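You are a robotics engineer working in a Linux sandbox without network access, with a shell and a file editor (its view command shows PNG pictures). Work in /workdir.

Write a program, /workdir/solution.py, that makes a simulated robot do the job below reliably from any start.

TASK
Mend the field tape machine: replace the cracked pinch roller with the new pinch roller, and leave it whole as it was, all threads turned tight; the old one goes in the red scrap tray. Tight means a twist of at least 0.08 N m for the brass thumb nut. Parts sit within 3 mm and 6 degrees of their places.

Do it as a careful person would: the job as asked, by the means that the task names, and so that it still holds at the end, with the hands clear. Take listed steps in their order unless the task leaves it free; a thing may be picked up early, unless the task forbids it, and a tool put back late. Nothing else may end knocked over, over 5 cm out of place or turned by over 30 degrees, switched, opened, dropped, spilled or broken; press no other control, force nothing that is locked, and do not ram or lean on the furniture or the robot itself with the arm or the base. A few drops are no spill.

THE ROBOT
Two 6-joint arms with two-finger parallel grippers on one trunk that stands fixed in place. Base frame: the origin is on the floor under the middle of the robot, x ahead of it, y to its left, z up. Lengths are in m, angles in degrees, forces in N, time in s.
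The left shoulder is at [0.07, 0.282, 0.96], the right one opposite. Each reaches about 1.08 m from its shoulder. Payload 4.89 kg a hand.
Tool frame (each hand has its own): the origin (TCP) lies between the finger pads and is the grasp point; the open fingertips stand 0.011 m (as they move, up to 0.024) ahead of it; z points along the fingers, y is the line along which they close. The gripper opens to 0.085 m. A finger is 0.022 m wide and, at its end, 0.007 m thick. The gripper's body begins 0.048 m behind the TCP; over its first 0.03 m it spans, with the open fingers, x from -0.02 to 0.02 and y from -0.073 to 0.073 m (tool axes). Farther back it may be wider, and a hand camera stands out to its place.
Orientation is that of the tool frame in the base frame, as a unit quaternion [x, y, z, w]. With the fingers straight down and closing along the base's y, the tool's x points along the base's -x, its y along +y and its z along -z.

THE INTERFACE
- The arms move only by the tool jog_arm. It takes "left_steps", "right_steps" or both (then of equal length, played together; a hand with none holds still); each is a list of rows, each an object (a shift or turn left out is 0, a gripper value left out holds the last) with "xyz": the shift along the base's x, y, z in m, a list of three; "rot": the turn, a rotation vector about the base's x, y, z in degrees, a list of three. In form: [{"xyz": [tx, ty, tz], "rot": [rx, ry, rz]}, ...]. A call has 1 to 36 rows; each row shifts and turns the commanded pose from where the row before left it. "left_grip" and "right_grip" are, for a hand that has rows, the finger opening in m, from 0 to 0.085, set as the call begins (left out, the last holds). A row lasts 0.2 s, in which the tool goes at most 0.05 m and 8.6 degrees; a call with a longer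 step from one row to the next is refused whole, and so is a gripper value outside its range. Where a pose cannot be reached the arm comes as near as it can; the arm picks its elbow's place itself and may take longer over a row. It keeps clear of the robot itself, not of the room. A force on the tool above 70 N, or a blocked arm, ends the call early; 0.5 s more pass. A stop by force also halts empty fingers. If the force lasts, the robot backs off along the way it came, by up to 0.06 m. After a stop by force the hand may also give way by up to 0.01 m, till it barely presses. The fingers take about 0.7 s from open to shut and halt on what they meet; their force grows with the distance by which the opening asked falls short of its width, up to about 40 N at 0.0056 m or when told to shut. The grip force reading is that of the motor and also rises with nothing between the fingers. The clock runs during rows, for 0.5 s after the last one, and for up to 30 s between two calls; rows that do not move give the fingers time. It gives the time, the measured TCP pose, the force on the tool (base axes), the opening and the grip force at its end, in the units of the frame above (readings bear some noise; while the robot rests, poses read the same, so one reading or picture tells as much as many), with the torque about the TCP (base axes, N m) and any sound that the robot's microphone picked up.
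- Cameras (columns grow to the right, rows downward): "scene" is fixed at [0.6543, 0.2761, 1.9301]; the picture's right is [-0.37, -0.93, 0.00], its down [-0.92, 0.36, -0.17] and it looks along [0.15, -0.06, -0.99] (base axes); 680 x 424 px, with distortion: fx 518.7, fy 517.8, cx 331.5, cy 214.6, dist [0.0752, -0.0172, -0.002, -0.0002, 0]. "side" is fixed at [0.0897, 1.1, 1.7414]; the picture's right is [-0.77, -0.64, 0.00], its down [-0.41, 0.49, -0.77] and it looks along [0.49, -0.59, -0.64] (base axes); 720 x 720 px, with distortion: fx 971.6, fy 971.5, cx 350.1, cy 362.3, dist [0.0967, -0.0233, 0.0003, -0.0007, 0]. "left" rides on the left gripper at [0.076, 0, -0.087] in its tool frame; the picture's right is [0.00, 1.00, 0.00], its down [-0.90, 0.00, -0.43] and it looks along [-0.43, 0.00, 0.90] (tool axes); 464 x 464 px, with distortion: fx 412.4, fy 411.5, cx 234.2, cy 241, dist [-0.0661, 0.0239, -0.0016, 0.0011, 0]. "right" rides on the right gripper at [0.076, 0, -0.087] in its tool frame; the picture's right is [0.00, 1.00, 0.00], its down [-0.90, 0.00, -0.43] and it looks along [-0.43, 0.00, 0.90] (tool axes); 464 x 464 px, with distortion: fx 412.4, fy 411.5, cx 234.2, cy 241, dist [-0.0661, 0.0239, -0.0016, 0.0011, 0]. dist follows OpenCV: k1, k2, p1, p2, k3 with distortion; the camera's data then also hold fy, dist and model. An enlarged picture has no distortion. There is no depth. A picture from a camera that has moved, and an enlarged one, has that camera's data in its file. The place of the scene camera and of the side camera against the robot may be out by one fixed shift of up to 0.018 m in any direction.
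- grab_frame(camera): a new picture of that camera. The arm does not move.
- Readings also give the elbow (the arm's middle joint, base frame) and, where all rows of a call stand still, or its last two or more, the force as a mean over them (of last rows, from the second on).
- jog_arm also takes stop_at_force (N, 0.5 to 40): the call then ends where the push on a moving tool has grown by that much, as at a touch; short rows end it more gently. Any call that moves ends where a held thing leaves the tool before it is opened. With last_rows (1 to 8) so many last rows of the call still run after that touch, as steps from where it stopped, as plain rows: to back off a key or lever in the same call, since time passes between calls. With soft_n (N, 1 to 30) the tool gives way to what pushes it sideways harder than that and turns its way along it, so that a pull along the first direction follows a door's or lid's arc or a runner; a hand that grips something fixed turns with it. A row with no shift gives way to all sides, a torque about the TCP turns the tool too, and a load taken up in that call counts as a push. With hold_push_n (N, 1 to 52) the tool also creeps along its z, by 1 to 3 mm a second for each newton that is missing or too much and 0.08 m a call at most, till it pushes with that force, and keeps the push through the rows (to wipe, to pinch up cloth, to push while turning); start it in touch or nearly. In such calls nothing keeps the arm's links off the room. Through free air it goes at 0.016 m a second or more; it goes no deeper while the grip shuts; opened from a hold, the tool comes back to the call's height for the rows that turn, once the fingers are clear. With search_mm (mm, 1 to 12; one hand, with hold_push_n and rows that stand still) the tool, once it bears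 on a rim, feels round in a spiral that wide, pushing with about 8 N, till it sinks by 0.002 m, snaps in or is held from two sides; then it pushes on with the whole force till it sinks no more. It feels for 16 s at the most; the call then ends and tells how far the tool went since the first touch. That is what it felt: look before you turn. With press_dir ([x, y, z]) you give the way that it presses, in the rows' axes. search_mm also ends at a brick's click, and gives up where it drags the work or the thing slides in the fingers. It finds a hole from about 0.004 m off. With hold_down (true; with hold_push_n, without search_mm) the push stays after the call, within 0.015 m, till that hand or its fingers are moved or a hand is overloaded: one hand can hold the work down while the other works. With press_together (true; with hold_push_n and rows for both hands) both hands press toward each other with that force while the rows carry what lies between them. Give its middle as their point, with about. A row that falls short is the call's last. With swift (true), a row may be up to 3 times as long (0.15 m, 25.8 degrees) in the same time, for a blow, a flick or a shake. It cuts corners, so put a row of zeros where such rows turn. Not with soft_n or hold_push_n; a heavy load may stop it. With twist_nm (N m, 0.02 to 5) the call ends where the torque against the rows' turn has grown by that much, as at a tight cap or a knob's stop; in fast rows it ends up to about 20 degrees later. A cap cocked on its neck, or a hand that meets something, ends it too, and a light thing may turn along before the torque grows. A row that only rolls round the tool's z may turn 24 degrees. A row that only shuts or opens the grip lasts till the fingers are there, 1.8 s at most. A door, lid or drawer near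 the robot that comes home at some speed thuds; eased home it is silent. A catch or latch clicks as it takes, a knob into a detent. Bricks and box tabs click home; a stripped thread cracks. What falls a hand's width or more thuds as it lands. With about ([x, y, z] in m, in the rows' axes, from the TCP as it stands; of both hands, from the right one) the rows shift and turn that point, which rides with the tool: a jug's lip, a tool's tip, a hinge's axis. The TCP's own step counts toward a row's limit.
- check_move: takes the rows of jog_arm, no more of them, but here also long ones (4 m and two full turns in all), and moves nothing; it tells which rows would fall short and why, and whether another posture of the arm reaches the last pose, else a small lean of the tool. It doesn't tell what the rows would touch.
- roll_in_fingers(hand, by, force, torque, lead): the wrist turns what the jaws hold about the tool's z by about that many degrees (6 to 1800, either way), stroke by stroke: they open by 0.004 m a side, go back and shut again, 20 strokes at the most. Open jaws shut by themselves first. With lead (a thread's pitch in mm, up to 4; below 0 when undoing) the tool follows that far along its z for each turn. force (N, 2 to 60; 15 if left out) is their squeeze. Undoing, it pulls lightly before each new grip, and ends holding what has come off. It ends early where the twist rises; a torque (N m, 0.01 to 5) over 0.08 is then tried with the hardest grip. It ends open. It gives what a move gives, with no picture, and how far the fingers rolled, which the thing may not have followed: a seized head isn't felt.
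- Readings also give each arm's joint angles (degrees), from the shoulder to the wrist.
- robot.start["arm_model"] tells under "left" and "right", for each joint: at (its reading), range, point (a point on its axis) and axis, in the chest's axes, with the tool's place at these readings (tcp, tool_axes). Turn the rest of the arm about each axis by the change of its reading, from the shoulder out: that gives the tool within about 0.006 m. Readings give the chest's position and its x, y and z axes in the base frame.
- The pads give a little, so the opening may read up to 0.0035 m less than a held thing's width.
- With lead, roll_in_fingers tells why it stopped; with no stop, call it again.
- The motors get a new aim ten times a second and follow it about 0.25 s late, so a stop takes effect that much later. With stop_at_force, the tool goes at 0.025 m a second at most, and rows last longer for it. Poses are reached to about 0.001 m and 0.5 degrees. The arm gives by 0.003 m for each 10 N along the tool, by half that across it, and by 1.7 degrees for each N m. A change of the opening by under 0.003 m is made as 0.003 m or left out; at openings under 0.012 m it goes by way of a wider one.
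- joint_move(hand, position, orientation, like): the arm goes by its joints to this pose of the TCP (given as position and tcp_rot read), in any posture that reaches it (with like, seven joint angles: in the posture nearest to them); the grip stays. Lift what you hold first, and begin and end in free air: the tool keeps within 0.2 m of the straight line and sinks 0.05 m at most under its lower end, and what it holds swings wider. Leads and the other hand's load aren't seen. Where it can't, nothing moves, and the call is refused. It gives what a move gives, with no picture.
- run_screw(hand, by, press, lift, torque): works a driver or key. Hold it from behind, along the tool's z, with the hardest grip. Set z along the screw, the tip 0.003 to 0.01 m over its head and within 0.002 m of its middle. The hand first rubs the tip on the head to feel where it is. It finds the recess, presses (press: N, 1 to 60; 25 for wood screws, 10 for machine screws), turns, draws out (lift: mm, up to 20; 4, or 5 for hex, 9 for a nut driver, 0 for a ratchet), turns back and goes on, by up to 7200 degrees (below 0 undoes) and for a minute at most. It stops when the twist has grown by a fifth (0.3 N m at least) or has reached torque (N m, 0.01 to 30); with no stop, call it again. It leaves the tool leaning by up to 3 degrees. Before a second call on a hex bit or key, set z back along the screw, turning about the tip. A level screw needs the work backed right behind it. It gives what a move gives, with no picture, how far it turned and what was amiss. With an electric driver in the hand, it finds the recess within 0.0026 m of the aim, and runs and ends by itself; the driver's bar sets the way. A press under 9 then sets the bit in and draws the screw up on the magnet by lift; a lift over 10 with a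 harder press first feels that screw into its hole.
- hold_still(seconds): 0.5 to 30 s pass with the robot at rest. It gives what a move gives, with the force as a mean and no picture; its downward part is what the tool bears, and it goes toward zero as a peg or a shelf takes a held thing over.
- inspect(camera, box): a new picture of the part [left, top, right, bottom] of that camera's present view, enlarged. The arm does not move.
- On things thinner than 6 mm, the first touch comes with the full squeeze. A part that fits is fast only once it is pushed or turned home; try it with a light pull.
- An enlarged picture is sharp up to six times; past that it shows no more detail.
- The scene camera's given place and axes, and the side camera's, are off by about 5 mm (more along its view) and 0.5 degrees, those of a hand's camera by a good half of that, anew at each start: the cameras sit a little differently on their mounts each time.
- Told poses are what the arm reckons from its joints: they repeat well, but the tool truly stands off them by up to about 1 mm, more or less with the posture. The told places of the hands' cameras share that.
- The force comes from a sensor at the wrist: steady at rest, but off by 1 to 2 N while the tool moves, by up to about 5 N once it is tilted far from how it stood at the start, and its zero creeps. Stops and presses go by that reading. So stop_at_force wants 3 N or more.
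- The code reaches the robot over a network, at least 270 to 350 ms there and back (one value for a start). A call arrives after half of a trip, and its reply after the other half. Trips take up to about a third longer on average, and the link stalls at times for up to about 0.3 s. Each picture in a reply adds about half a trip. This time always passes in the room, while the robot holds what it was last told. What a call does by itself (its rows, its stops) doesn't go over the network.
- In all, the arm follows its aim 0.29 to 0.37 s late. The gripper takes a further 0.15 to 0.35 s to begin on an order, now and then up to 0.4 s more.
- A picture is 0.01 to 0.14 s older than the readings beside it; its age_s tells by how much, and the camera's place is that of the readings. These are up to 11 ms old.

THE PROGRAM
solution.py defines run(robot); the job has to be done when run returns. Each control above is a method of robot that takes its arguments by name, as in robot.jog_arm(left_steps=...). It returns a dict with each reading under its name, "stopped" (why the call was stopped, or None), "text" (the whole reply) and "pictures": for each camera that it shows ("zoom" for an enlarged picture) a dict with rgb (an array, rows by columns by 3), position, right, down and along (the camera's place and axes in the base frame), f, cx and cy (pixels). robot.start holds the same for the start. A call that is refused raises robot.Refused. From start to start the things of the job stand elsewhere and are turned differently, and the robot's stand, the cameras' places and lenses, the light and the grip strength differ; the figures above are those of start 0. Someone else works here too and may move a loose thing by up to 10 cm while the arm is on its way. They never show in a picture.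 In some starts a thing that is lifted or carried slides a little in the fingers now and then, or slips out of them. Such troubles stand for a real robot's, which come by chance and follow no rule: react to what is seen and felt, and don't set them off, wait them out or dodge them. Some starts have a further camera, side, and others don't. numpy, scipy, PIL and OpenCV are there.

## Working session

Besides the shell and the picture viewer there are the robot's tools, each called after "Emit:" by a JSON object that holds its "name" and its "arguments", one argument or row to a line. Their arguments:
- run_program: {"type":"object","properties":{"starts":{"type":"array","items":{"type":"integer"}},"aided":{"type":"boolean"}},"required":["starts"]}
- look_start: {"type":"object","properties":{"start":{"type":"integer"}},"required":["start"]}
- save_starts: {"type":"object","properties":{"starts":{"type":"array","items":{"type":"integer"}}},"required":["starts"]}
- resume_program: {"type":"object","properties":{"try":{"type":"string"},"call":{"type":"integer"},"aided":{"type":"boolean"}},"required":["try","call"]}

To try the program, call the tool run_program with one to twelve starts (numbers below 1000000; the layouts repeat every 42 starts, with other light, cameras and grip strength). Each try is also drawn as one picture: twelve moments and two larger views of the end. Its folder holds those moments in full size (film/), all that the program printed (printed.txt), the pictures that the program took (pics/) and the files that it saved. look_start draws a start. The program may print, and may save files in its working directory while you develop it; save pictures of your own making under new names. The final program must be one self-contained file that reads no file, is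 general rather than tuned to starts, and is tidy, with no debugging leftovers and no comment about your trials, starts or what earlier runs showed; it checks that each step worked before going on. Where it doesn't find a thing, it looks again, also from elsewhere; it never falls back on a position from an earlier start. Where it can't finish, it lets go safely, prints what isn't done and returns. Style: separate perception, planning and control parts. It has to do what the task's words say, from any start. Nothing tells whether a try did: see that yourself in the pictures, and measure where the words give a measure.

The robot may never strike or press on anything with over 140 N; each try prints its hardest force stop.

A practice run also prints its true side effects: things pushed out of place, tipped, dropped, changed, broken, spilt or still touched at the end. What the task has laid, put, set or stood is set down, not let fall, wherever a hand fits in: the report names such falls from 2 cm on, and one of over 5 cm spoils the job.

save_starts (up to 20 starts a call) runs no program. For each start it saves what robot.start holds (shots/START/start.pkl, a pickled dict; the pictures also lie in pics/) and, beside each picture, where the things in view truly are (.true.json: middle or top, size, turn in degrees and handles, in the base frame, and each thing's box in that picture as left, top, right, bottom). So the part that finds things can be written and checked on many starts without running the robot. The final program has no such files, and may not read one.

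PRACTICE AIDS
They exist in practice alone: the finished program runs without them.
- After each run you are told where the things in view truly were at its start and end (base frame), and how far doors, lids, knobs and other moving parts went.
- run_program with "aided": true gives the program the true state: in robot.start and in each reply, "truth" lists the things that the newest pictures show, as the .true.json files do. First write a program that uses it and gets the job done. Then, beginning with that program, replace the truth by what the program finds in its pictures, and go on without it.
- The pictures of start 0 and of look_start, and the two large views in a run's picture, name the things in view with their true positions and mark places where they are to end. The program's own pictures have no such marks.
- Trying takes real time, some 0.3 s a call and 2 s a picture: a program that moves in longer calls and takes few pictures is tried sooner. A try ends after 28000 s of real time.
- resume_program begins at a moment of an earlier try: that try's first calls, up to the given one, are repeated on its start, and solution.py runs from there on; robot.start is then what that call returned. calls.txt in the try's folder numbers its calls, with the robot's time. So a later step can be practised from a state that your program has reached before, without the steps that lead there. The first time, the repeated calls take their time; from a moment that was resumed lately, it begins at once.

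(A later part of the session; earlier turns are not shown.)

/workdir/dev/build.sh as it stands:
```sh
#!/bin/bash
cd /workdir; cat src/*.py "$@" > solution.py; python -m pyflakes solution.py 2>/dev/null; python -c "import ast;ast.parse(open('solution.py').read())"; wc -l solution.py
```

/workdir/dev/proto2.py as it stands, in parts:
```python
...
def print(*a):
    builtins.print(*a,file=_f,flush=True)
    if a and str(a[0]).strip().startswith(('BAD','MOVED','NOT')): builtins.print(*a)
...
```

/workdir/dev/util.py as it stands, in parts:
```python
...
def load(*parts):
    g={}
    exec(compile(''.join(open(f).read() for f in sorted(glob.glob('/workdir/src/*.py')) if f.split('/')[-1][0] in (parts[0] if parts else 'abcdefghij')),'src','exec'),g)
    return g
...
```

Emit:
{"name": "run_program", "arguments": {
  "starts": [84,85,86,87,88,89,90,91,92,93,94,95]
}}

```text
start 84: the program ran to its end; ended at 820 s after 221 calls; force stops 0; side effects: none; picture: runs/021_start84/film.png
truly, at the start (base frame, m): new pinch roller middle [0.806, -0.063, 0.768], turned -49.0 degrees; head cover middle [0.811, 0.205, 0.853], turned -90.0 degrees; red scrap tray top [0.865, -0.21, 0.759], turned -90.0 degrees; tape machine leaflet middle [0.852, 0.594, 0.888], turned -93.0 degrees; field tape machine middle [0.869, 0.205, 0.811], turned -90.0 degrees; spare roller tray middle [0.849, -0.066, 0.761], turned -84.0 degrees; tape eraser erase button middle [1.028, 0.42, 0.83], slid to -0.0 (shut 0.0, open 0.004); red scrap tray middle [0.865, -0.21, 0.767], turned -90.0 degrees
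truly, at the end (base frame, m): new pinch roller middle [0.807, 0.169, 0.844], turned -48.0 degrees; roller collar middle [0.808, 0.169, 0.855], turned -90.0 degrees; brass thumb nut middle [0.808, 0.169, 0.864], turned -171.0 degrees; head cover middle [0.811, 0.205, 0.853], turned -90.0 degrees; cracked pinch roller middle [0.861, -0.207, 0.766], turned -76.0 degrees; red scrap tray top [0.865, -0.21, 0.759], turned -90.0 degrees
truly, parts that move: tape eraser erase button slides from 0 (shut) to 4 (open) mm: -0 at the start, -0 to -0 on the way, -0 at the end; battery tester test button slides from 0 (shut) to 4 (open) mm: -0 at the start, -0 to -0 on the way, -0 at the end; mixer synth fader slides from 0 (shut) to 75 (open) mm: -0 at the start, -0 to -0 on the way, -0 at the end; mixer drums fader slides from 0 (shut) to 75 (open) mm: -0 at the start, -0 to -0 on the way, -0 at the end; mixer tape fader slides from 0 (shut) to 75 (open) mm: -0 at the start, -0 to -0 on the way, -0 at the end; lead tester test button slides from 0 (shut) to 4 (open) mm: -0 at the start, -0 to -0 on the way, -0 at the end
The new pinch roller is fitted, the machine is whole and the cracked roller is in the scrap tray.

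start 85: the program ran to its end; ended at 831 s after 225 calls; force stops 0; side effects: none; picture: runs/021_start85/film.png
truly, at the start (base frame, m): new pinch roller middle [0.763, -0.11, 0.768], turned -128.0 degrees; head cover middle [0.761, 0.205, 0.853], turned -90.0 degrees; red scrap tray top [0.815, -0.21, 0.759], turned -90.0 degrees; field tape machine middle [0.819, 0.205, 0.811], turned -90.0 degrees; tape machine leaflet middle [0.817, 0.602, 0.888], turned -91.0 degrees; tape eraser erase button middle [0.978, 0.42, 0.83], slid to -0.0 (shut 0.0, open 0.004); cassette middle [0.97, 0.24, 0.761], turned -94.0 degrees
truly, at the end (base frame, m): new pinch roller middle [0.758, 0.169, 0.844], turned -61.0 degrees; roller collar middle [0.758, 0.169, 0.855], turned -106.0 degrees; brass thumb nut middle [0.758, 0.169, 0.864], turned -172.0 degrees; head cover middle [0.761, 0.205, 0.853], turned -90.0 degrees; cracked pinch roller middle [0.809, -0.207, 0.766], turned -91.0 degrees; red scrap tray top [0.815, -0.21, 0.759], turned -90.0 degrees; field tape machine middle [0.819, 0.205, 0.811], turned -90.0 degrees; plectrum middle [0.754, -0.479, 0.76], turned -142.0 degrees; pick dish middle [0.77, -0.48, 0.765], turned 0.0 degrees; plectrum middle [0.785, -0.475, 0.76], turned -142.0 degrees
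truly, parts that move: tape eraser erase button slides from 0 (shut) to 4 (open) mm: -0 at the start, -0 to -0 on the way, -0 at the end; battery tester test button slides from 0 (shut) to 4 (open) mm: -0 at the start, -0 to -0 on the way, -0 at the end; mixer synth fader slides from 0 (shut) to 75 (open) mm: -0 at the start, -0 to -0 on the way, -0 at the end; mixer drums fader slides from 0 (shut) to 75 (open) mm: -0 at the start, -0 to -0 on the way, -0 at the end; mixer tape fader slides from 0 (shut) to 75 (open) mm: -0 at the start, -0 to -0 on the way, -0 at the end; lead tester test button slides from 0 (shut) to 4 (open) mm: -0 at the start, -0 to -0 on the way, -0 at the end
The new pinch roller is fitted, the machine is whole and the cracked roller is in the scrap tray.

start 86: the program ran to its end; ended at 914 s after 245 calls; force stops 0; side effects: none; picture: runs/021_start86/film.png
truly, at the start (base frame, m): new pinch roller middle [0.938, -0.069, 0.768], turned -70.0 degrees; head cover middle [0.861, 0.255, 0.853], turned -90.0 degrees; red scrap tray top [0.915, -0.16, 0.759], turned -90.0 degrees
truly, at the end (base frame, m): new pinch roller middle [0.859, 0.219, 0.844], turned -53.0 degrees; roller collar middle [0.858, 0.219, 0.855], turned -90.0 degrees; brass thumb nut middle [0.858, 0.219, 0.864], turned -142.0 degrees; head cover middle [0.861, 0.255, 0.853], turned -90.0 degrees; cracked pinch roller middle [0.915, -0.158, 0.766], turned -91.0 degrees; red scrap tray top [0.915, -0.16, 0.759], turned -90.0 degrees
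truly, parts that move: tape eraser erase button slides from 0 (shut) to 4 (open) mm: -0 at the start, -0 to -0 on the way, -0 at the end; battery tester test button slides from 0 (shut) to 4 (open) mm: -0 at the start, -0 to -0 on the way, -0 at the end; mixer synth fader slides from 0 (shut) to 75 (open) mm: -0 at the start, -0 to -0 on the way, -0 at the end; mixer drums fader slides from 0 (shut) to 75 (open) mm: -0 at the start, -0 to -0 on the way, -0 at the end; mixer tape fader slides from 0 (shut) to 75 (open) mm: -0 at the start, -0 to -0 on the way, -0 at the end; lead tester test button slides from 0 (shut) to 4 (open) mm: -0 at the start, -0 to -0 on the way, -0 at the end
The new pinch roller is not where it should be; looking for it.
The new pinch roller is fitted, the machine is whole and the cracked roller is in the scrap tray.

start 87: the program ran to its end; ended at 873 s after 226 calls; force stops 0; side effects: none; picture: runs/021_start87/film.png
truly, at the start (base frame, m): new pinch roller middle [0.857, -0.046, 0.768], turned 155.0 degrees; head cover middle [0.811, 0.255, 0.853], turned -90.0 degrees; red scrap tray top [0.865, -0.16, 0.759], turned -90.0 degrees; field tape machine middle [0.869, 0.255, 0.811], turned -90.0 degrees; tape machine leaflet middle [0.87, 0.662, 0.888], turned -89.0 degrees
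truly, at the end (base frame, m): new pinch roller middle [0.808, 0.219, 0.844], turned -140.0 degrees; roller collar middle [0.808, 0.219, 0.855], turned -108.0 degrees; brass thumb nut middle [0.808, 0.219, 0.864], turned -143.0 degrees; head cover middle [0.811, 0.255, 0.853], turned -90.0 degrees; cracked pinch roller middle [0.862, -0.157, 0.766], turned -90.0 degrees; red scrap tray top [0.865, -0.16, 0.759], turned -90.0 degrees
truly, parts that move: tape eraser erase button slides from 0 (shut) to 4 (open) mm: -0 at the start, -0 to -0 on the way, -0 at the end; battery tester test button slides from 0 (shut) to 4 (open) mm: -0 at the start, -0 to -0 on the way, -0 at the end; mixer synth fader slides from 0 (shut) to 75 (open) mm: -0 at the start, -0 to -0 on the way, -0 at the end; mixer drums fader slides from 0 (shut) to 75 (open) mm: -0 at the start, -0 to -0 on the way, -0 at the end; mixer tape fader slides from 0 (shut) to 75 (open) mm: -0 at the start, -0 to -0 on the way, -0 at the end; lead tester test button slides from 0 (shut) to 4 (open) mm: -0 at the start, -0 to -0 on the way, -0 at the end
The new pinch roller is fitted, the machine is whole and the cracked roller is in the scrap tray.

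start 88: the program ran to its end; ended at 851 s after 232 calls; force stops 0; side effects: none; picture: runs/021_start88/film.png
truly, at the start (base frame, m): new pinch roller middle [0.829, -0.088, 0.768], turned -145.0 degrees; head cover middle [0.711, 0.205, 0.853], turned -90.0 degrees; red scrap tray top [0.765, -0.21, 0.759], turned -90.0 degrees; field tape machine middle [0.769, 0.205, 0.811], turned -90.0 degrees; tape machine leaflet middle [0.75, 0.606, 0.888], turned -93.0 degrees; red scrap tray middle [0.765, -0.21, 0.767], turned -90.0 degrees
truly, at the end (base frame, m): new pinch roller middle [0.707, 0.169, 0.844], turned -146.0 degrees; roller collar middle [0.708, 0.169, 0.855], turned -90.0 degrees; brass thumb nut middle [0.708, 0.169, 0.864], turned -166.0 degrees; head cover middle [0.711, 0.205, 0.853], turned -90.0 degrees; cracked pinch roller middle [0.762, -0.208, 0.766], turned -90.0 degrees; red scrap tray top [0.765, -0.21, 0.759], turned -90.0 degrees; field tape machine middle [0.769, 0.205, 0.811], turned -90.0 degrees; plectrum middle [0.704, -0.479, 0.76], turned -142.0 degrees; pick dish middle [0.72, -0.48, 0.765], turned 0.0 degrees; plectrum middle [0.735, -0.475, 0.76], turned -142.0 degrees; tape machine leaflet middle [0.75, 0.606, 0.888], turned -93.0 degrees
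truly, parts that move: tape eraser erase button slides from 0 (shut) to 4 (open) mm: -0 at the start, -0 to -0 on the way, -0 at the end; battery tester test button slides from 0 (shut) to 4 (open) mm: -0 at the start, -0 to -0 on the way, -0 at the end; mixer synth fader slides from 0 (shut) to 75 (open) mm: -0 at the start, -0 to -0 on the way, -0 at the end; mixer drums fader slides from 0 (shut) to 75 (open) mm: -0 at the start, -0 to -0 on the way, -0 at the end; mixer tape fader slides from 0 (shut) to 75 (open) mm: -0 at the start, -0 to -0 on the way, -0 at the end; lead tester test button slides from 0 (shut) to 4 (open) mm: -0 at the start, -0 to -0 on the way, -0 at the end
The new pinch roller is not where it should be; looking for it.
The new pinch roller is fitted, the machine is whole and the cracked roller is in the scrap tray.

start 89: the program ran to its end; ended at 840 s after 219 calls; force stops 0; side effects: none; picture: runs/021_start89/film.png
truly, at the start (base frame, m): new pinch roller middle [0.835, -0.07, 0.768], turned -140.0 degrees; head cover middle [0.811, 0.155, 0.853], turned -90.0 degrees; red scrap tray top [0.865, -0.26, 0.759], turned -90.0 degrees
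truly, at the end (base frame, m): new pinch roller middle [0.808, 0.119, 0.844], turned -141.0 degrees; roller collar middle [0.808, 0.119, 0.855], turned -90.0 degrees; brass thumb nut middle [0.808, 0.119, 0.864], turned -167.0 degrees; head cover middle [0.811, 0.155, 0.853], turned -90.0 degrees; cracked pinch roller middle [0.861, -0.26, 0.766], turned -90.0 degrees; red scrap tray top [0.865, -0.26, 0.759], turned -90.0 degrees
truly, parts that move: tape eraser erase button slides from 0 (shut) to 4 (open) mm: -0 at the start, -0 to -0 on the way, -0 at the end; battery tester test button slides from 0 (shut) to 4 (open) mm: -0 at the start, -0 to -0 on the way, -0 at the end; mixer synth fader slides from 0 (shut) to 75 (open) mm: -0 at the start, -0 to -0 on the way, -0 at the end; mixer drums fader slides from 0 (shut) to 75 (open) mm: -0 at the start, -0 to -0 on the way, -0 at the end; mixer tape fader slides from 0 (shut) to 75 (open) mm: -0 at the start, -0 to -0 on the way, -0 at the end; lead tester test button slides from 0 (shut) to 4 (open) mm: -0 at the start, -0 to -0 on the way, -0 at the end
The new pinch roller is fitted, the machine is whole and the cracked roller is in the scrap tray.

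start 90: the program ran to its end; ended at 837 s after 221 calls; force stops 0; side effects: none; picture: runs/021_start90/film.png
truly, at the start (base frame, m): new pinch roller middle [0.788, -0.116, 0.768], turned 5.0 degrees; head cover middle [0.761, 0.205, 0.853], turned -90.0 degrees; red scrap tray top [0.815, -0.21, 0.759], turned -90.0 degrees; tape machine leaflet middle [0.788, 0.611, 0.888], turned -89.0 degrees; field tape machine middle [0.819, 0.205, 0.811], turned -90.0 degrees; tape eraser erase button middle [0.978, 0.42, 0.83], slid to -0.0 (shut 0.0, open 0.004)
truly, at the end (base frame, m): new pinch roller middle [0.757, 0.169, 0.844], turned -85.0 degrees; roller collar middle [0.759, 0.169, 0.855], turned -90.0 degrees; brass thumb nut middle [0.758, 0.169, 0.864], turned -173.0 degrees; head cover middle [0.761, 0.205, 0.853], turned -90.0 degrees; cracked pinch roller middle [0.815, -0.207, 0.766], turned -91.0 degrees; red scrap tray top [0.815, -0.21, 0.759], turned -90.0 degrees; field tape machine middle [0.819, 0.205, 0.811], turned -90.0 degrees; plectrum middle [0.754, -0.479, 0.76], turned -142.0 degrees; pick dish middle [0.77, -0.48, 0.765], turned 0.0 degrees; plectrum middle [0.785, -0.475, 0.76], turned -142.0 degrees; tape machine leaflet middle [0.788, 0.611, 0.888], turned -89.0 degrees
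truly, parts that move: tape eraser erase button slides from 0 (shut) to 4 (open) mm: -0 at the start, -0 to -0 on the way, -0 at the end; battery tester test button slides from 0 (shut) to 4 (open) mm: -0 at the start, -0 to -0 on the way, -0 at the end; mixer tape fader slides from 0 (shut) to 75 (open) mm: -0 at the start, -0 to -0 on the way, -0 at the end; mixer synth fader slides from 0 (shut) to 75 (open) mm: -0 at the start, -0 to -0 on the way, -0 at the end; mixer drums fader slides from 0 (shut) to 75 (open) mm: -0 at the start, -0 to -0 on the way, -0 at the end; lead tester test button slides from 0 (shut) to 4 (open) mm: -0 at the start, -0 to -0 on the way, -0 at the end
The new pinch roller is fitted, the machine is whole and the cracked roller is in the scrap tray.

start 91: the program ran to its end; ended at 860 s after 220 calls; force stops 0; side effects: none; picture: runs/021_start91/film.png
truly, at the start (base frame, m): new pinch roller middle [0.741, -0.049, 0.768], turned -117.0 degrees; head cover middle [0.761, 0.205, 0.853], turned -90.0 degrees; red scrap tray top [0.815, -0.21, 0.759], turned -90.0 degrees; field tape machine middle [0.819, 0.205, 0.811], turned -90.0 degrees; tape machine leaflet middle [0.807, 0.598, 0.888], turned -86.0 degrees; red scrap tray middle [0.815, -0.21, 0.767], turned -90.0 degrees; spare roller tray middle [0.815, -0.06, 0.761], turned -90.0 degrees
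truly, at the end (base frame, m): new pinch roller middle [0.758, 0.169, 0.844], turned -109.0 degrees; roller collar middle [0.758, 0.168, 0.855], turned -90.0 degrees; brass thumb nut middle [0.758, 0.169, 0.864], turned -171.0 degrees; head cover middle [0.761, 0.205, 0.853], turned -90.0 degrees; cracked pinch roller middle [0.813, -0.208, 0.766], turned -75.0 degrees; red scrap tray top [0.815, -0.21, 0.759], turned -90.0 degrees; field tape machine middle [0.819, 0.205, 0.811], turned -90.0 degrees; plectrum middle [0.754, -0.479, 0.76], turned -142.0 degrees; pick dish middle [0.77, -0.48, 0.765], turned 0.0 degrees; plectrum middle [0.785, -0.475, 0.76], turned -142.0 degrees
truly, parts that move: tape eraser erase button slides from 0 (shut) to 4 (open) mm: -0 at the start, -0 to -0 on the way, -0 at the end; battery tester test button slides from 0 (shut) to 4 (open) mm: -0 at the start, -0 to -0 on the way, -0 at the end; mixer synth fader slides from 0 (shut) to 75 (open) mm: -0 at the start, -0 to -0 on the way, -0 at the end; mixer drums fader slides from 0 (shut) to 75 (open) mm: -0 at the start, -0 to -0 on the way, -0 at the end; mixer tape fader slides from 0 (shut) to 75 (open) mm: -0 at the start, -0 to -0 on the way, -0 at the end; lead tester test button slides from 0 (shut) to 4 (open) mm: -0 at the start, -0 to -0 on the way, -0 at the end
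The new pinch roller is fitted, the machine is whole and the cracked roller is in the scrap tray.

start 92: the program ran to its end; ended at 819 s after 218 calls; force stops 0; side effects: none; picture: runs/021_start92/film.png
truly, at the start (base frame, m): new pinch roller middle [0.844, -0.003, 0.768], turned 72.0 degrees; head cover middle [0.811, 0.205, 0.853], turned -90.0 degrees; red scrap tray top [0.865, -0.21, 0.759], turned -90.0 degrees; field tape machine middle [0.869, 0.205, 0.811], turned -90.0 degrees; tape machine leaflet middle [0.853, 0.599, 0.888], turned -90.0 degrees
truly, at the end (base frame, m): new pinch roller middle [0.808, 0.169, 0.844], turned 72.0 degrees; roller collar middle [0.808, 0.169, 0.855], turned -90.0 degrees; brass thumb nut middle [0.808, 0.169, 0.864], turned -175.0 degrees; head cover middle [0.811, 0.205, 0.853], turned -90.0 degrees; cracked pinch roller middle [0.864, -0.207, 0.766], turned -90.0 degrees; red scrap tray top [0.865, -0.21, 0.759], turned -90.0 degrees
truly, parts that move: tape eraser erase button slides from 0 (shut) to 4 (open) mm: -0 at the start, -0 to -0 on the way, -0 at the end; battery tester test button slides from 0 (shut) to 4 (open) mm: -0 at the start, -0 to -0 on the way, -0 at the end; mixer synth fader slides from 0 (shut) to 75 (open) mm: -0 at the start, -0 to -0 on the way, -0 at the end; mixer drums fader slides from 0 (shut) to 75 (open) mm: -0 at the start, -0 to -0 on the way, -0 at the end; mixer tape fader slides from 0 (shut) to 75 (open) mm: -0 at the start, -0 to -0 on the way, -0 at the end; lead tester test button slides from 0 (shut) to 4 (open) mm: -0 at the start, -0 to -0 on the way, -0 at the end
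The new pinch roller is fitted, the machine is whole and the cracked roller is in the scrap tray.

start 93: the program ran to its end; ended at 585 s after 151 calls; force stops 0; side effects: none; picture: runs/021_start93/film.png
truly, at the start (base frame, m): new pinch roller middle [0.757, 0.073, 0.768], turned 156.0 degrees; head cover middle [0.761, 0.305, 0.853], turned -90.0 degrees; red scrap tray top [0.815, -0.11, 0.759], turned -90.0 degrees; red scrap tray middle [0.815, -0.11, 0.767], turned -90.0 degrees; tape machine leaflet middle [0.813, 0.7, 0.888], turned -87.0 degrees; spare roller tray middle [0.82, 0.045, 0.761], turned -91.0 degrees
truly, at the end (base frame, m): new pinch roller middle [0.757, 0.073, 0.768], turned 156.0 degrees; roller collar middle [0.746, 0.317, 0.838], turned -90.0 degrees; brass thumb nut middle [0.746, 0.357, 0.839], turned -145.0 degrees; head cover middle [0.855, 0.38, 0.866], turned -180.0 degrees; cracked pinch roller middle [0.76, -0.012, 0.771], turned -90.0 degrees; red scrap tray top [0.815, -0.11, 0.759], turned -90.0 degrees; field tape machine middle [0.819, 0.305, 0.811], turned -90.0 degrees; plectrum middle [0.754, -0.379, 0.76], turned -142.0 degrees; pick dish middle [0.77, -0.38, 0.765], turned 0.0 degrees; plectrum middle [0.785, -0.375, 0.76], turned -142.0 degrees
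truly, parts that move: tape eraser erase button slides from 0 (shut) to 4 (open) mm: -0 at the start, -0 to -0 on the way, -0 at the end; battery tester test button slides from 0 (shut) to 4 (open) mm: -0 at the start, -0 to -0 on the way, -0 at the end; mixer synth fader slides from 0 (shut) to 75 (open) mm: -0 at the start, -0 to -0 on the way, -0 at the end; mixer drums fader slides from 0 (shut) to 75 (open) mm: -0 at the start, -0 to -0 on the way, -0 at the end; mixer tape fader slides from 0 (shut) to 75 (open) mm: -0 at the start, -0 to -0 on the way, -0 at the end; lead tester test button slides from 0 (shut) to 4 (open) mm: -0 at the start, -0 to -0 on the way, -0 at the end
Stopped because the cracked pinch roller can't be put down. Not done: put the cracked roller in the scrap tray, fit the new roller, fit the collar, fit the thumb nut, tighten the thumb nut, put the cover back.

start 94: the program ran to its end; ended at 1315 s after 295 calls; force stops 0; side effects: none; picture: runs/021_start94/film.png
truly, at the start (base frame, m): new pinch roller middle [0.946, 0.024, 0.768], turned 137.0 degrees; head cover middle [0.811, 0.305, 0.853], turned -90.0 degrees; red scrap tray top [0.865, -0.11, 0.759], turned -90.0 degrees; field tape machine middle [0.869, 0.305, 0.811], turned -90.0 degrees; red scrap tray middle [0.865, -0.11, 0.767], turned -90.0 degrees
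truly, at the end (base frame, m): new pinch roller middle [0.808, 0.269, 0.844], turned 151.0 degrees; roller collar middle [0.809, 0.269, 0.855], turned -90.0 degrees; brass thumb nut middle [0.808, 0.269, 0.864], turned 151.0 degrees; head cover middle [0.811, 0.305, 0.853], turned -90.0 degrees; cracked pinch roller middle [0.864, -0.107, 0.766], turned -90.0 degrees; red scrap tray top [0.865, -0.11, 0.759], turned -90.0 degrees; field tape machine middle [0.869, 0.305, 0.811], turned -90.0 degrees
truly, parts that move: tape eraser erase button slides from 0 (shut) to 4 (open) mm: -0 at the start, -0 to -0 on the way, -0 at the end; battery tester test button slides from 0 (shut) to 4 (open) mm: -0 at the start, -0 to -0 on the way, -0 at the end; mixer synth fader slides from 0 (shut) to 75 (open) mm: -0 at the start, -0 to -0 on the way, -0 at the end; mixer drums fader slides from 0 (shut) to 75 (open) mm: -0 at the start, -0 to -0 on the way, -0 at the end; mixer tape fader slides from 0 (shut) to 75 (open) mm: -0 at the start, -0 to -0 on the way, -0 at the end; lead tester test button slides from 0 (shut) to 4 (open) mm: -0 at the start, -0 to -0 on the way, -0 at the end
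The head cover is not where it should be; looking for it.
The new pinch roller is fitted, the machine is whole and the cracked roller is in the scrap tray.

start 95: the program ran to its end; ended at 853 s after 224 calls; force stops 0; side effects: none; picture: runs/021_start95/film.png
truly, at the start (base frame, m): new pinch roller middle [0.878, 0.021, 0.768], turned 43.0 degrees; head cover middle [0.761, 0.255, 0.853], turned -90.0 degrees; red scrap tray top [0.815, -0.16, 0.759], turned -90.0 degrees
truly, at the end (base frame, m): new pinch roller middle [0.758, 0.219, 0.844], turned 42.0 degrees; roller collar middle [0.757, 0.219, 0.855], turned -90.0 degrees; brass thumb nut middle [0.758, 0.219, 0.864], turned -143.0 degrees; head cover middle [0.761, 0.255, 0.853], turned -90.0 degrees; cracked pinch roller middle [0.813, -0.157, 0.766], turned -90.0 degrees; red scrap tray top [0.815, -0.16, 0.759], turned -90.0 degrees; field tape machine middle [0.819, 0.255, 0.811], turned -90.0 degrees; plectrum middle [0.754, -0.429, 0.76], turned -142.0 degrees; pick dish middle [0.77, -0.43, 0.765], turned 0.0 degrees; plectrum middle [0.785, -0.425, 0.76], turned -142.0 degrees
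truly, parts that move: tape eraser erase button slides from 0 (shut) to 4 (open) mm: -0 at the start, -0 to -0 on the way, -0 at the end; battery tester test button slides from 0 (shut) to 4 (open) mm: -0 at the start, -0 to -0 on the way, -0 at the end; mixer synth fader slides from 0 (shut) to 75 (open) mm: -0 at the start, -0 to -0 on the way, -0 at the end; mixer drums fader slides from 0 (shut) to 75 (open) mm: -0 at the start, -0 to -0 on the way, -0 at the end; mixer tape fader slides from 0 (shut) to 75 (open) mm: -0 at the start, -0 to -0 on the way, -0 at the end; lead tester test button slides from 0 (shut) to 4 (open) mm: -0 at the start, -0 to -0 on the way, -0 at the end
The new pinch roller is fitted, the machine is whole and the cracked roller is in the scrap tray.
```

```bash
cd /workdir; cp solution.py dev/solution_021.py; ls runs/021_start93; ls runs/021_start93/pics | tail -40; tail -75 runs/021_start93/calls.txt | cut -c1-200
```

```text
calls.txt
film
film.png
pics
printed.txt
solution.py
100_zoom.json
100_zoom.png
102_zoom.json
102_zoom.png
107_zoom.json
107_zoom.png
109_zoom.json
109_zoom.png
115_zoom.json
115_zoom.png
118_zoom.json
118_zoom.png
124_zoom.json
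124_zoom.png
126_zoom.json
126_zoom.png
131_zoom.json
131_zoom.png
136_zoom.json
136_zoom.png
138_zoom.json
138_zoom.png
143_zoom.json
143_zoom.png
146_zoom.json
146_zoom.png
151_right.json
151_right.png
153_zoom.json
153_zoom.png
159_right.json
159_right.png
161_zoom.json
161_zoom.png
167_right.json
167_right.png
169_zoom.json
169_zoom.png
174_right.json
174_right.png
77 375.0 s inspect
78 377.6 s jog_arm
79 381.1 s jog_arm
80 382.7 s jog_arm
81 385.5 s jog_arm
82 385.9 s inspect
83 388.7 s jog_arm
84 389.1 s inspect
85 391.5 s jog_arm
86 395.0 s jog_arm
87 396.6 s jog_arm
88 399.0 s jog_arm
89 399.4 s inspect
90 402.5 s jog_arm
91 403.9 s jog_arm
92 404.3 s inspect
93 406.9 s jog_arm
94 410.5 s jog_arm
95 412.3 s jog_arm
96 415.8 s jog_arm
97 416.2 s inspect
98 421.5 s jog_arm
99 421.9 s inspect
100 424.4 s jog_arm
101 426.9 s jog_arm
102 428.5 s jog_arm
103 430.9 s jog_arm
104 431.3 s inspect
105 436.3 s jog_arm
106 441.5 s jog_arm
107 443.2 s jog_arm
108 443.6 s inspect
109 446.4 s jog_arm
110 446.8 s inspect
111 449.7 s jog_arm
112 453.3 s jog_arm
113 454.9 s jog_arm
114 456.9 s jog_arm
115 457.3 s inspect
116 461.2 s jog_arm
117 461.6 s inspect
118 464.1 s jog_arm
119 467.7 s jog_arm
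120 469.5 s jog_arm
121 473.7 s jog_arm
122 474.2 s grab_frame
123 481.4 s jog_arm
124 481.9 s inspect
125 484.4 s jog_arm
126 488.0 s jog_arm
127 489.8 s jog_arm
128 493.9 s jog_arm
129 494.2 s grab_frame
130 501.6 s jog_arm
131 502.0 s inspect
132 504.5 s jog_arm
133 508.1 s jog_arm
134 509.8 s jog_arm
135 514.0 s jog_arm
136 514.5 s grab_frame
137 521.5 s jog_arm
138 521.9 s inspect
139 524.4 s jog_arm
140 528.0 s jog_arm
141 529.8 s jog_arm
142 533.9 s jog_arm
143 534.3 s grab_frame
144 545.5 s jog_arm
145 553.7 s jog_arm
146 561.9 s jog_arm
147 570.2 s jog_arm
148 576.1 s jog_arm
149 577.7 s jog_arm
150 580.0 s jog_arm
151 585.0 s jog_arm
```

View /workdir/runs/021_start93/film.png

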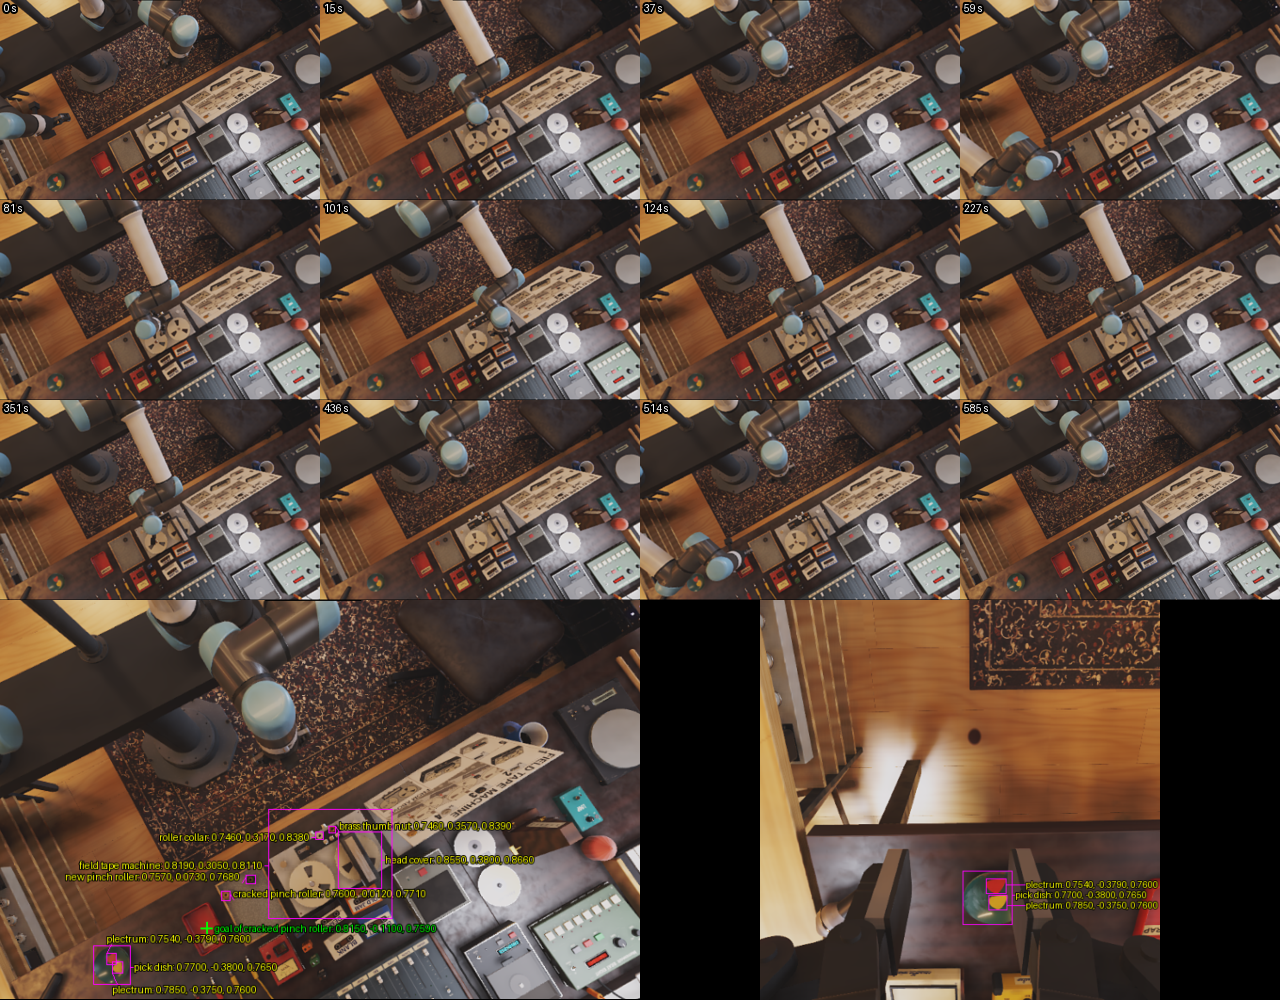

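```bash
cd /workdir; python - <<'EOF'
import cv2, numpy as np, json
d='runs/021_start93/pics/'
names=['126_zoom','131_zoom','136_zoom','138_zoom','143_zoom','146_zoom','151_right','153_zoom','159_right','161_zoom','167_right','169_zoom']
ims=[]
for n in names:
    im=cv2.resize(cv2.imread(d+n+'.png'),(400,400)); cv2.putText(im,n,(5,15),0,0.5,(0,255,255),1); ims.append(im)
    j=json.load(open(d+n+'.json')); print(n, j.get('position'), j.get('along'))
cv2.imwrite('pics/t.png',np.vstack([np.hstack(ims[i:i+4]) for i in range(0,12,4)]))
EOF
cat dev/util.py
```

```text
126_zoom [0.6743, 0.0246, 0.8833] [0.4353, -0.0047, -0.9003]
131_zoom [0.6742, 0.0246, 0.9035] [0.4354, -0.0045, -0.9002]
136_zoom [0.6761, 0.0243, 0.9052] [0.4321, -0.001, -0.9018]
138_zoom [0.6775, 0.0249, 0.9057] [0.4322, -0.0008, -0.9017]
143_zoom [0.6776, 0.025, 0.8863] [0.4323, -0.001, -0.9017]
146_zoom [0.735, -0.1079, 0.8976] [0.4512, -0.0001, -0.8925]
151_right [0.6857, -0.0151, 1.0572] [0.4289, -0.0021, -0.9033]
153_zoom [0.7153, -0.1078, 0.8857] [0.4539, -0.0004, -0.891]
159_right [0.685, -0.0148, 1.0576] [0.4293, -0.0032, -0.9032]
161_zoom [0.7462, -0.0682, 0.8854] [0.3922, -0.2293, -0.8909]
167_right [0.686, -0.0142, 1.0567] [0.4289, 0.0004, -0.9033]
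169_zoom [0.7274, -0.0685, 0.8858] [0.3839, -0.2266, -0.8952]
import sys,pickle,glob,json,numpy as np,cv2
from PIL import Image,ImageDraw
def load(*parts):
    g={}
    exec(compile(''.join(open(f).read() for f in sorted(glob.glob('/workdir/src/*.py')) if f.split('/')[-1][0] in (parts[0] if parts else 'abcdefghij')),'src','exec'),g)
    return g
def overlay(v,shape,pose,k=2,col=(0,255,0),im=None):
    if im is None: im=cv2.resize(np.clip((np.clip(v.rgb,0,255)/255)**0.75*255,0,255).astype(np.uint8),None,fx=k,fy=k,interpolation=cv2.INTER_CUBIC)
    if pose is None: return im
    _,uv,n=v.trace(shape,pose)
    for p in uv: cv2.circle(im,tuple(np.round(((p+.5)*k-.5)*16).astype(int).tolist()),16,col,-1,cv2.LINE_AA,4)
    return im
def sheet(ims,cols,size=None,labels=None,out='/workdir/pics/t.png'):
    size=size or ims[0].shape[0]
    W=Image.new('RGB',(cols*size,-(-len(ims)//cols)*size))
    for i,im in enumerate(ims):
        im=Image.fromarray(im); s=size/max(im.size); im=im.resize((int(im.size[0]*s),int(im.size[1]*s)),Image.LANCZOS)
        if labels: ImageDraw.Draw(im).text((3,3),str(labels[i]),fill=(0,255,255))
        W.paste(im,(size*(i%cols),size*(i//cols)))
    W.save(out)
RUNS=['014_start1','014_start2']+[f'015_start{k}' for k in range(3,13)]
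def log(run): return pickle.load(open(f'/workdir/runs/{run}/log.pkl','rb'))
def truthof(L,name):
    for e in L:
        for t in e['truth']:
            if t['name']==name: return t
def setup(g,run):
    Pose,Rotation,Mount,View=g['Pose'],g['Rotation'],g['Mount'],g['View']
    tool=lambda e: Pose(e['p'],Rotation.from_quat(e['q']).as_matrix())
    L=log(run); es=L[:3]
    m=Mount(es[0]['pic'],tool(es[0])); vs=[View(e['pic'],m,tool(e)) for e in es]; c=truthof(L,'head cover')['centre']
    p=Pose.level([c[0],c[1],0.83]); s,p=g['vote'](vs[:1],g['CLOSED_MACHINE'],[p],g['lattice'](0.012,0.001),0.002)
    p=g['fit'](vs,g['CLOSED_MACHINE'],p,(.01,.01,0,0,0,1),(.008,.005,.003,.002,.001,.001),(.003,.003,.003,.3,.3,.3))
    return L,m,p,tool
def pics(run): return pickle.load(open(f'/workdir/runs/{run}/pics.pkl','rb'))
def view(g,e,mount=None):
    Pose=g['Pose']; m=mount
    if m is None: m=g['Mount'].__new__(g['Mount']); m.pose=Pose(*e['mount'])
    return g['View'](dict(rgb=e['rgb'],f=e['f'][0],fy=e['f'][1],cx=e['c'][0],cy=e['c'][1]),m,Pose(*e['carrier']))
def bench_of(g,e):
    Pose=g['Pose']; b=g['Bench'](); b.machine=Pose(*e['machine']); b.spindle=e['spindle']
    for x in b.rings+b.trays+(b.cover,): x.pose=None if e['bench'][x.name] is None else Pose(*e['bench'][x.name])
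    return b
```

View /workdir/pics/t.png

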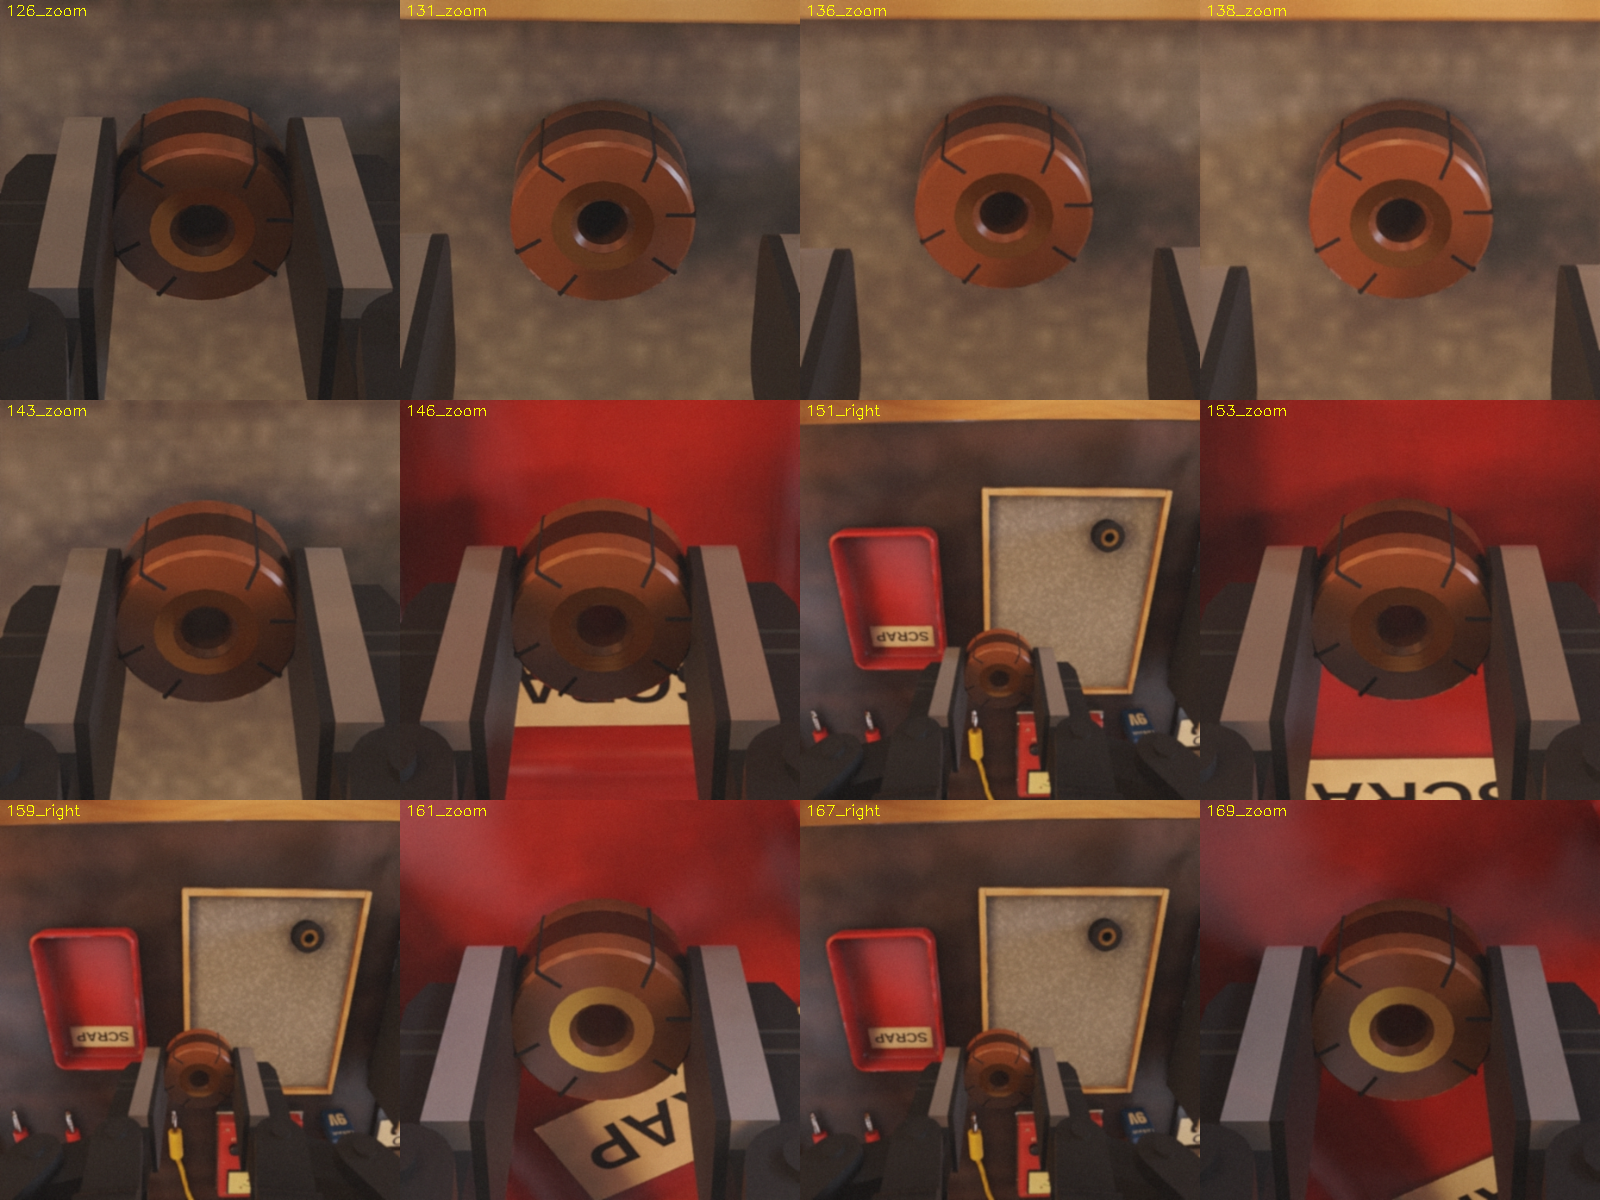

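```bash
cd /workdir; dev/build.sh dev/z_debug.py
```

```text
1654 solution.py
```

Emit:
{"name": "run_program", "arguments": {
  "starts": [93,94,86,88],
  "aided": true
}}

```text
start 93: the program ran to its end; ended at 595 s after 151 calls; force stops 0; side effects: none; picture: runs/022_start93/film.png
truly, at the start (base frame, m): new pinch roller middle [0.757, 0.073, 0.768], turned 156.0 degrees; head cover middle [0.761, 0.305, 0.853], turned -90.0 degrees; red scrap tray top [0.815, -0.11, 0.759], turned -90.0 degrees; red scrap tray middle [0.815, -0.11, 0.767], turned -90.0 degrees; tape machine leaflet middle [0.813, 0.7, 0.888], turned -87.0 degrees; spare roller tray middle [0.82, 0.045, 0.761], turned -91.0 degrees
truly, at the end (base frame, m): new pinch roller middle [0.757, 0.073, 0.768], turned 156.0 degrees; roller collar middle [0.747, 0.317, 0.838], turned -90.0 degrees; brass thumb nut middle [0.748, 0.357, 0.839], turned -146.0 degrees; head cover middle [0.855, 0.38, 0.866], turned -180.0 degrees; cracked pinch roller middle [0.758, -0.013, 0.771], turned -90.0 degrees; red scrap tray top [0.815, -0.11, 0.759], turned -90.0 degrees; field tape machine middle [0.819, 0.305, 0.811], turned -90.0 degrees; plectrum middle [0.754, -0.379, 0.76], turned -142.0 degrees; pick dish middle [0.77, -0.38, 0.765], turned 0.0 degrees; plectrum middle [0.785, -0.375, 0.76], turned -142.0 degrees
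truly, parts that move: tape eraser erase button slides from 0 (shut) to 4 (open) mm: -0 at the start, -0 to -0 on the way, -0 at the end; battery tester test button slides from 0 (shut) to 4 (open) mm: -0 at the start, -0 to -0 on the way, -0 at the end; mixer synth fader slides from 0 (shut) to 75 (open) mm: -0 at the start, -0 to -0 on the way, -0 at the end; mixer drums fader slides from 0 (shut) to 75 (open) mm: -0 at the start, -0 to -0 on the way, -0 at the end; mixer tape fader slides from 0 (shut) to 75 (open) mm: -0 at the start, -0 to -0 on the way, -0 at the end; lead tester test button slides from 0 (shut) to 4 (open) mm: -0 at the start, -0 to -0 on the way, -0 at the end
Stopped because the cracked pinch roller can't be put down. Not done: put the cracked roller in the scrap tray, fit the new roller, fit the collar, fit the thumb nut, tighten the thumb nut, put the cover back.
t 595.1 pictures 41 real 799

start 94: the program ran to its end; ended at 880 s after 236 calls; force stops 0; side effects: none; picture: runs/022_start94/film.png
truly, at the start (base frame, m): new pinch roller middle [0.946, 0.024, 0.768], turned 137.0 degrees; head cover middle [0.811, 0.305, 0.853], turned -90.0 degrees; red scrap tray top [0.865, -0.11, 0.759], turned -90.0 degrees; field tape machine middle [0.869, 0.305, 0.811], turned -90.0 degrees; red scrap tray middle [0.865, -0.11, 0.767], turned -90.0 degrees
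truly, at the end (base frame, m): new pinch roller middle [0.808, 0.269, 0.844], turned 151.0 degrees; roller collar middle [0.809, 0.269, 0.855], turned -90.0 degrees; brass thumb nut middle [0.808, 0.269, 0.864], turned -141.0 degrees; head cover middle [0.811, 0.305, 0.853], turned -90.0 degrees; cracked pinch roller middle [0.864, -0.106, 0.766], turned -101.0 degrees; red scrap tray top [0.865, -0.11, 0.759], turned -90.0 degrees; field tape machine middle [0.869, 0.305, 0.811], turned -90.0 degrees
truly, parts that move: tape eraser erase button slides from 0 (shut) to 4 (open) mm: -0 at the start, -0 to -0 on the way, -0 at the end; battery tester test button slides from 0 (shut) to 4 (open) mm: -0 at the start, -0 to -0 on the way, -0 at the end; mixer synth fader slides from 0 (shut) to 75 (open) mm: -0 at the start, -0 to -0 on the way, -0 at the end; mixer drums fader slides from 0 (shut) to 75 (open) mm: -0 at the start, -0 to -0 on the way, -0 at the end; mixer tape fader slides from 0 (shut) to 75 (open) mm: -0 at the start, -0 to -0 on the way, -0 at the end; lead tester test button slides from 0 (shut) to 4 (open) mm: -0 at the start, -0 to -0 on the way, -0 at the end
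The brass thumb nut is not where it should be; looking for it.
The new pinch roller is fitted, the machine is whole and the cracked roller is in the scrap tray.
t 879.4 pictures 61 real 1188

start 86: the program ran to its end; ended at 902 s after 235 calls; force stops 0; side effects: none; picture: runs/022_start86/film.png
truly, at the start (base frame, m): new pinch roller middle [0.938, -0.069, 0.768], turned -70.0 degrees; head cover middle [0.861, 0.255, 0.853], turned -90.0 degrees; red scrap tray top [0.915, -0.16, 0.759], turned -90.0 degrees
truly, at the end (base frame, m): new pinch roller middle [0.858, 0.219, 0.844], turned -119.0 degrees; roller collar middle [0.858, 0.219, 0.855], turned -90.0 degrees; brass thumb nut middle [0.858, 0.219, 0.864], turned -142.0 degrees; head cover middle [0.861, 0.255, 0.853], turned -90.0 degrees; cracked pinch roller middle [0.912, -0.159, 0.766], turned -97.0 degrees; red scrap tray top [0.915, -0.16, 0.759], turned -90.0 degrees
truly, parts that move: tape eraser erase button slides from 0 (shut) to 4 (open) mm: -0 at the start, -0 to -0 on the way, -0 at the end; battery tester test button slides from 0 (shut) to 4 (open) mm: -0 at the start, -0 to -0 on the way, -0 at the end; mixer synth fader slides from 0 (shut) to 75 (open) mm: -0 at the start, -0 to -0 on the way, -0 at the end; mixer drums fader slides from 0 (shut) to 75 (open) mm: -0 at the start, -0 to -0 on the way, -0 at the end; mixer tape fader slides from 0 (shut) to 75 (open) mm: -0 at the start, -0 to -0 on the way, -0 at the end; lead tester test button slides from 0 (shut) to 4 (open) mm: -0 at the start, -0 to -0 on the way, -0 at the end
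The new pinch roller is not where it should be; looking for it.
The new pinch roller is fitted, the machine is whole and the cracked roller is in the scrap tray.
t 902.1 pictures 62 real 1207

start 88: the program ran to its end; ended at 1260 s after 276 calls; force stops 0; side effects: none; picture: runs/022_start88/film.png
truly, at the start (base frame, m): new pinch roller middle [0.829, -0.088, 0.768], turned -145.0 degrees; head cover middle [0.711, 0.205, 0.853], turned -90.0 degrees; red scrap tray top [0.765, -0.21, 0.759], turned -90.0 degrees; field tape machine middle [0.769, 0.205, 0.811], turned -90.0 degrees; tape machine leaflet middle [0.75, 0.606, 0.888], turned -93.0 degrees; red scrap tray middle [0.765, -0.21, 0.767], turned -90.0 degrees
truly, at the end (base frame, m): new pinch roller middle [0.708, 0.168, 0.844], turned -145.0 degrees; roller collar middle [0.709, 0.169, 0.855], turned -90.0 degrees; brass thumb nut middle [0.708, 0.169, 0.864], turned 107.0 degrees; head cover middle [0.711, 0.205, 0.853], turned -90.0 degrees; cracked pinch roller middle [0.762, -0.207, 0.766], turned -90.0 degrees; red scrap tray top [0.765, -0.21, 0.759], turned -90.0 degrees; field tape machine middle [0.769, 0.205, 0.811], turned -90.0 degrees; plectrum middle [0.704, -0.479, 0.76], turned -142.0 degrees; pick dish middle [0.72, -0.48, 0.765], turned 0.0 degrees; plectrum middle [0.735, -0.475, 0.76], turned -142.0 degrees; tape machine leaflet middle [0.75, 0.606, 0.888], turned -93.0 degrees
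truly, parts that move: tape eraser erase button slides from 0 (shut) to 4 (open) mm: -0 at the start, -0 to -0 on the way, -0 at the end; battery tester test button slides from 0 (shut) to 4 (open) mm: -0 at the start, -0 to -0 on the way, -0 at the end; mixer synth fader slides from 0 (shut) to 75 (open) mm: -0 at the start, -0 to -0 on the way, -0 at the end; mixer drums fader slides from 0 (shut) to 75 (open) mm: -0 at the start, -0 to -0 on the way, -0 at the end; mixer tape fader slides from 0 (shut) to 75 (open) mm: -0 at the start, -0 to -0 on the way, -0 at the end; lead tester test button slides from 0 (shut) to 4 (open) mm: -0 at the start, -0 to -0 on the way, -0 at the end
The new pinch roller is fitted, the machine is whole and the cracked roller is in the scrap tray.
t 1259.4 pictures 69 real 1683
```

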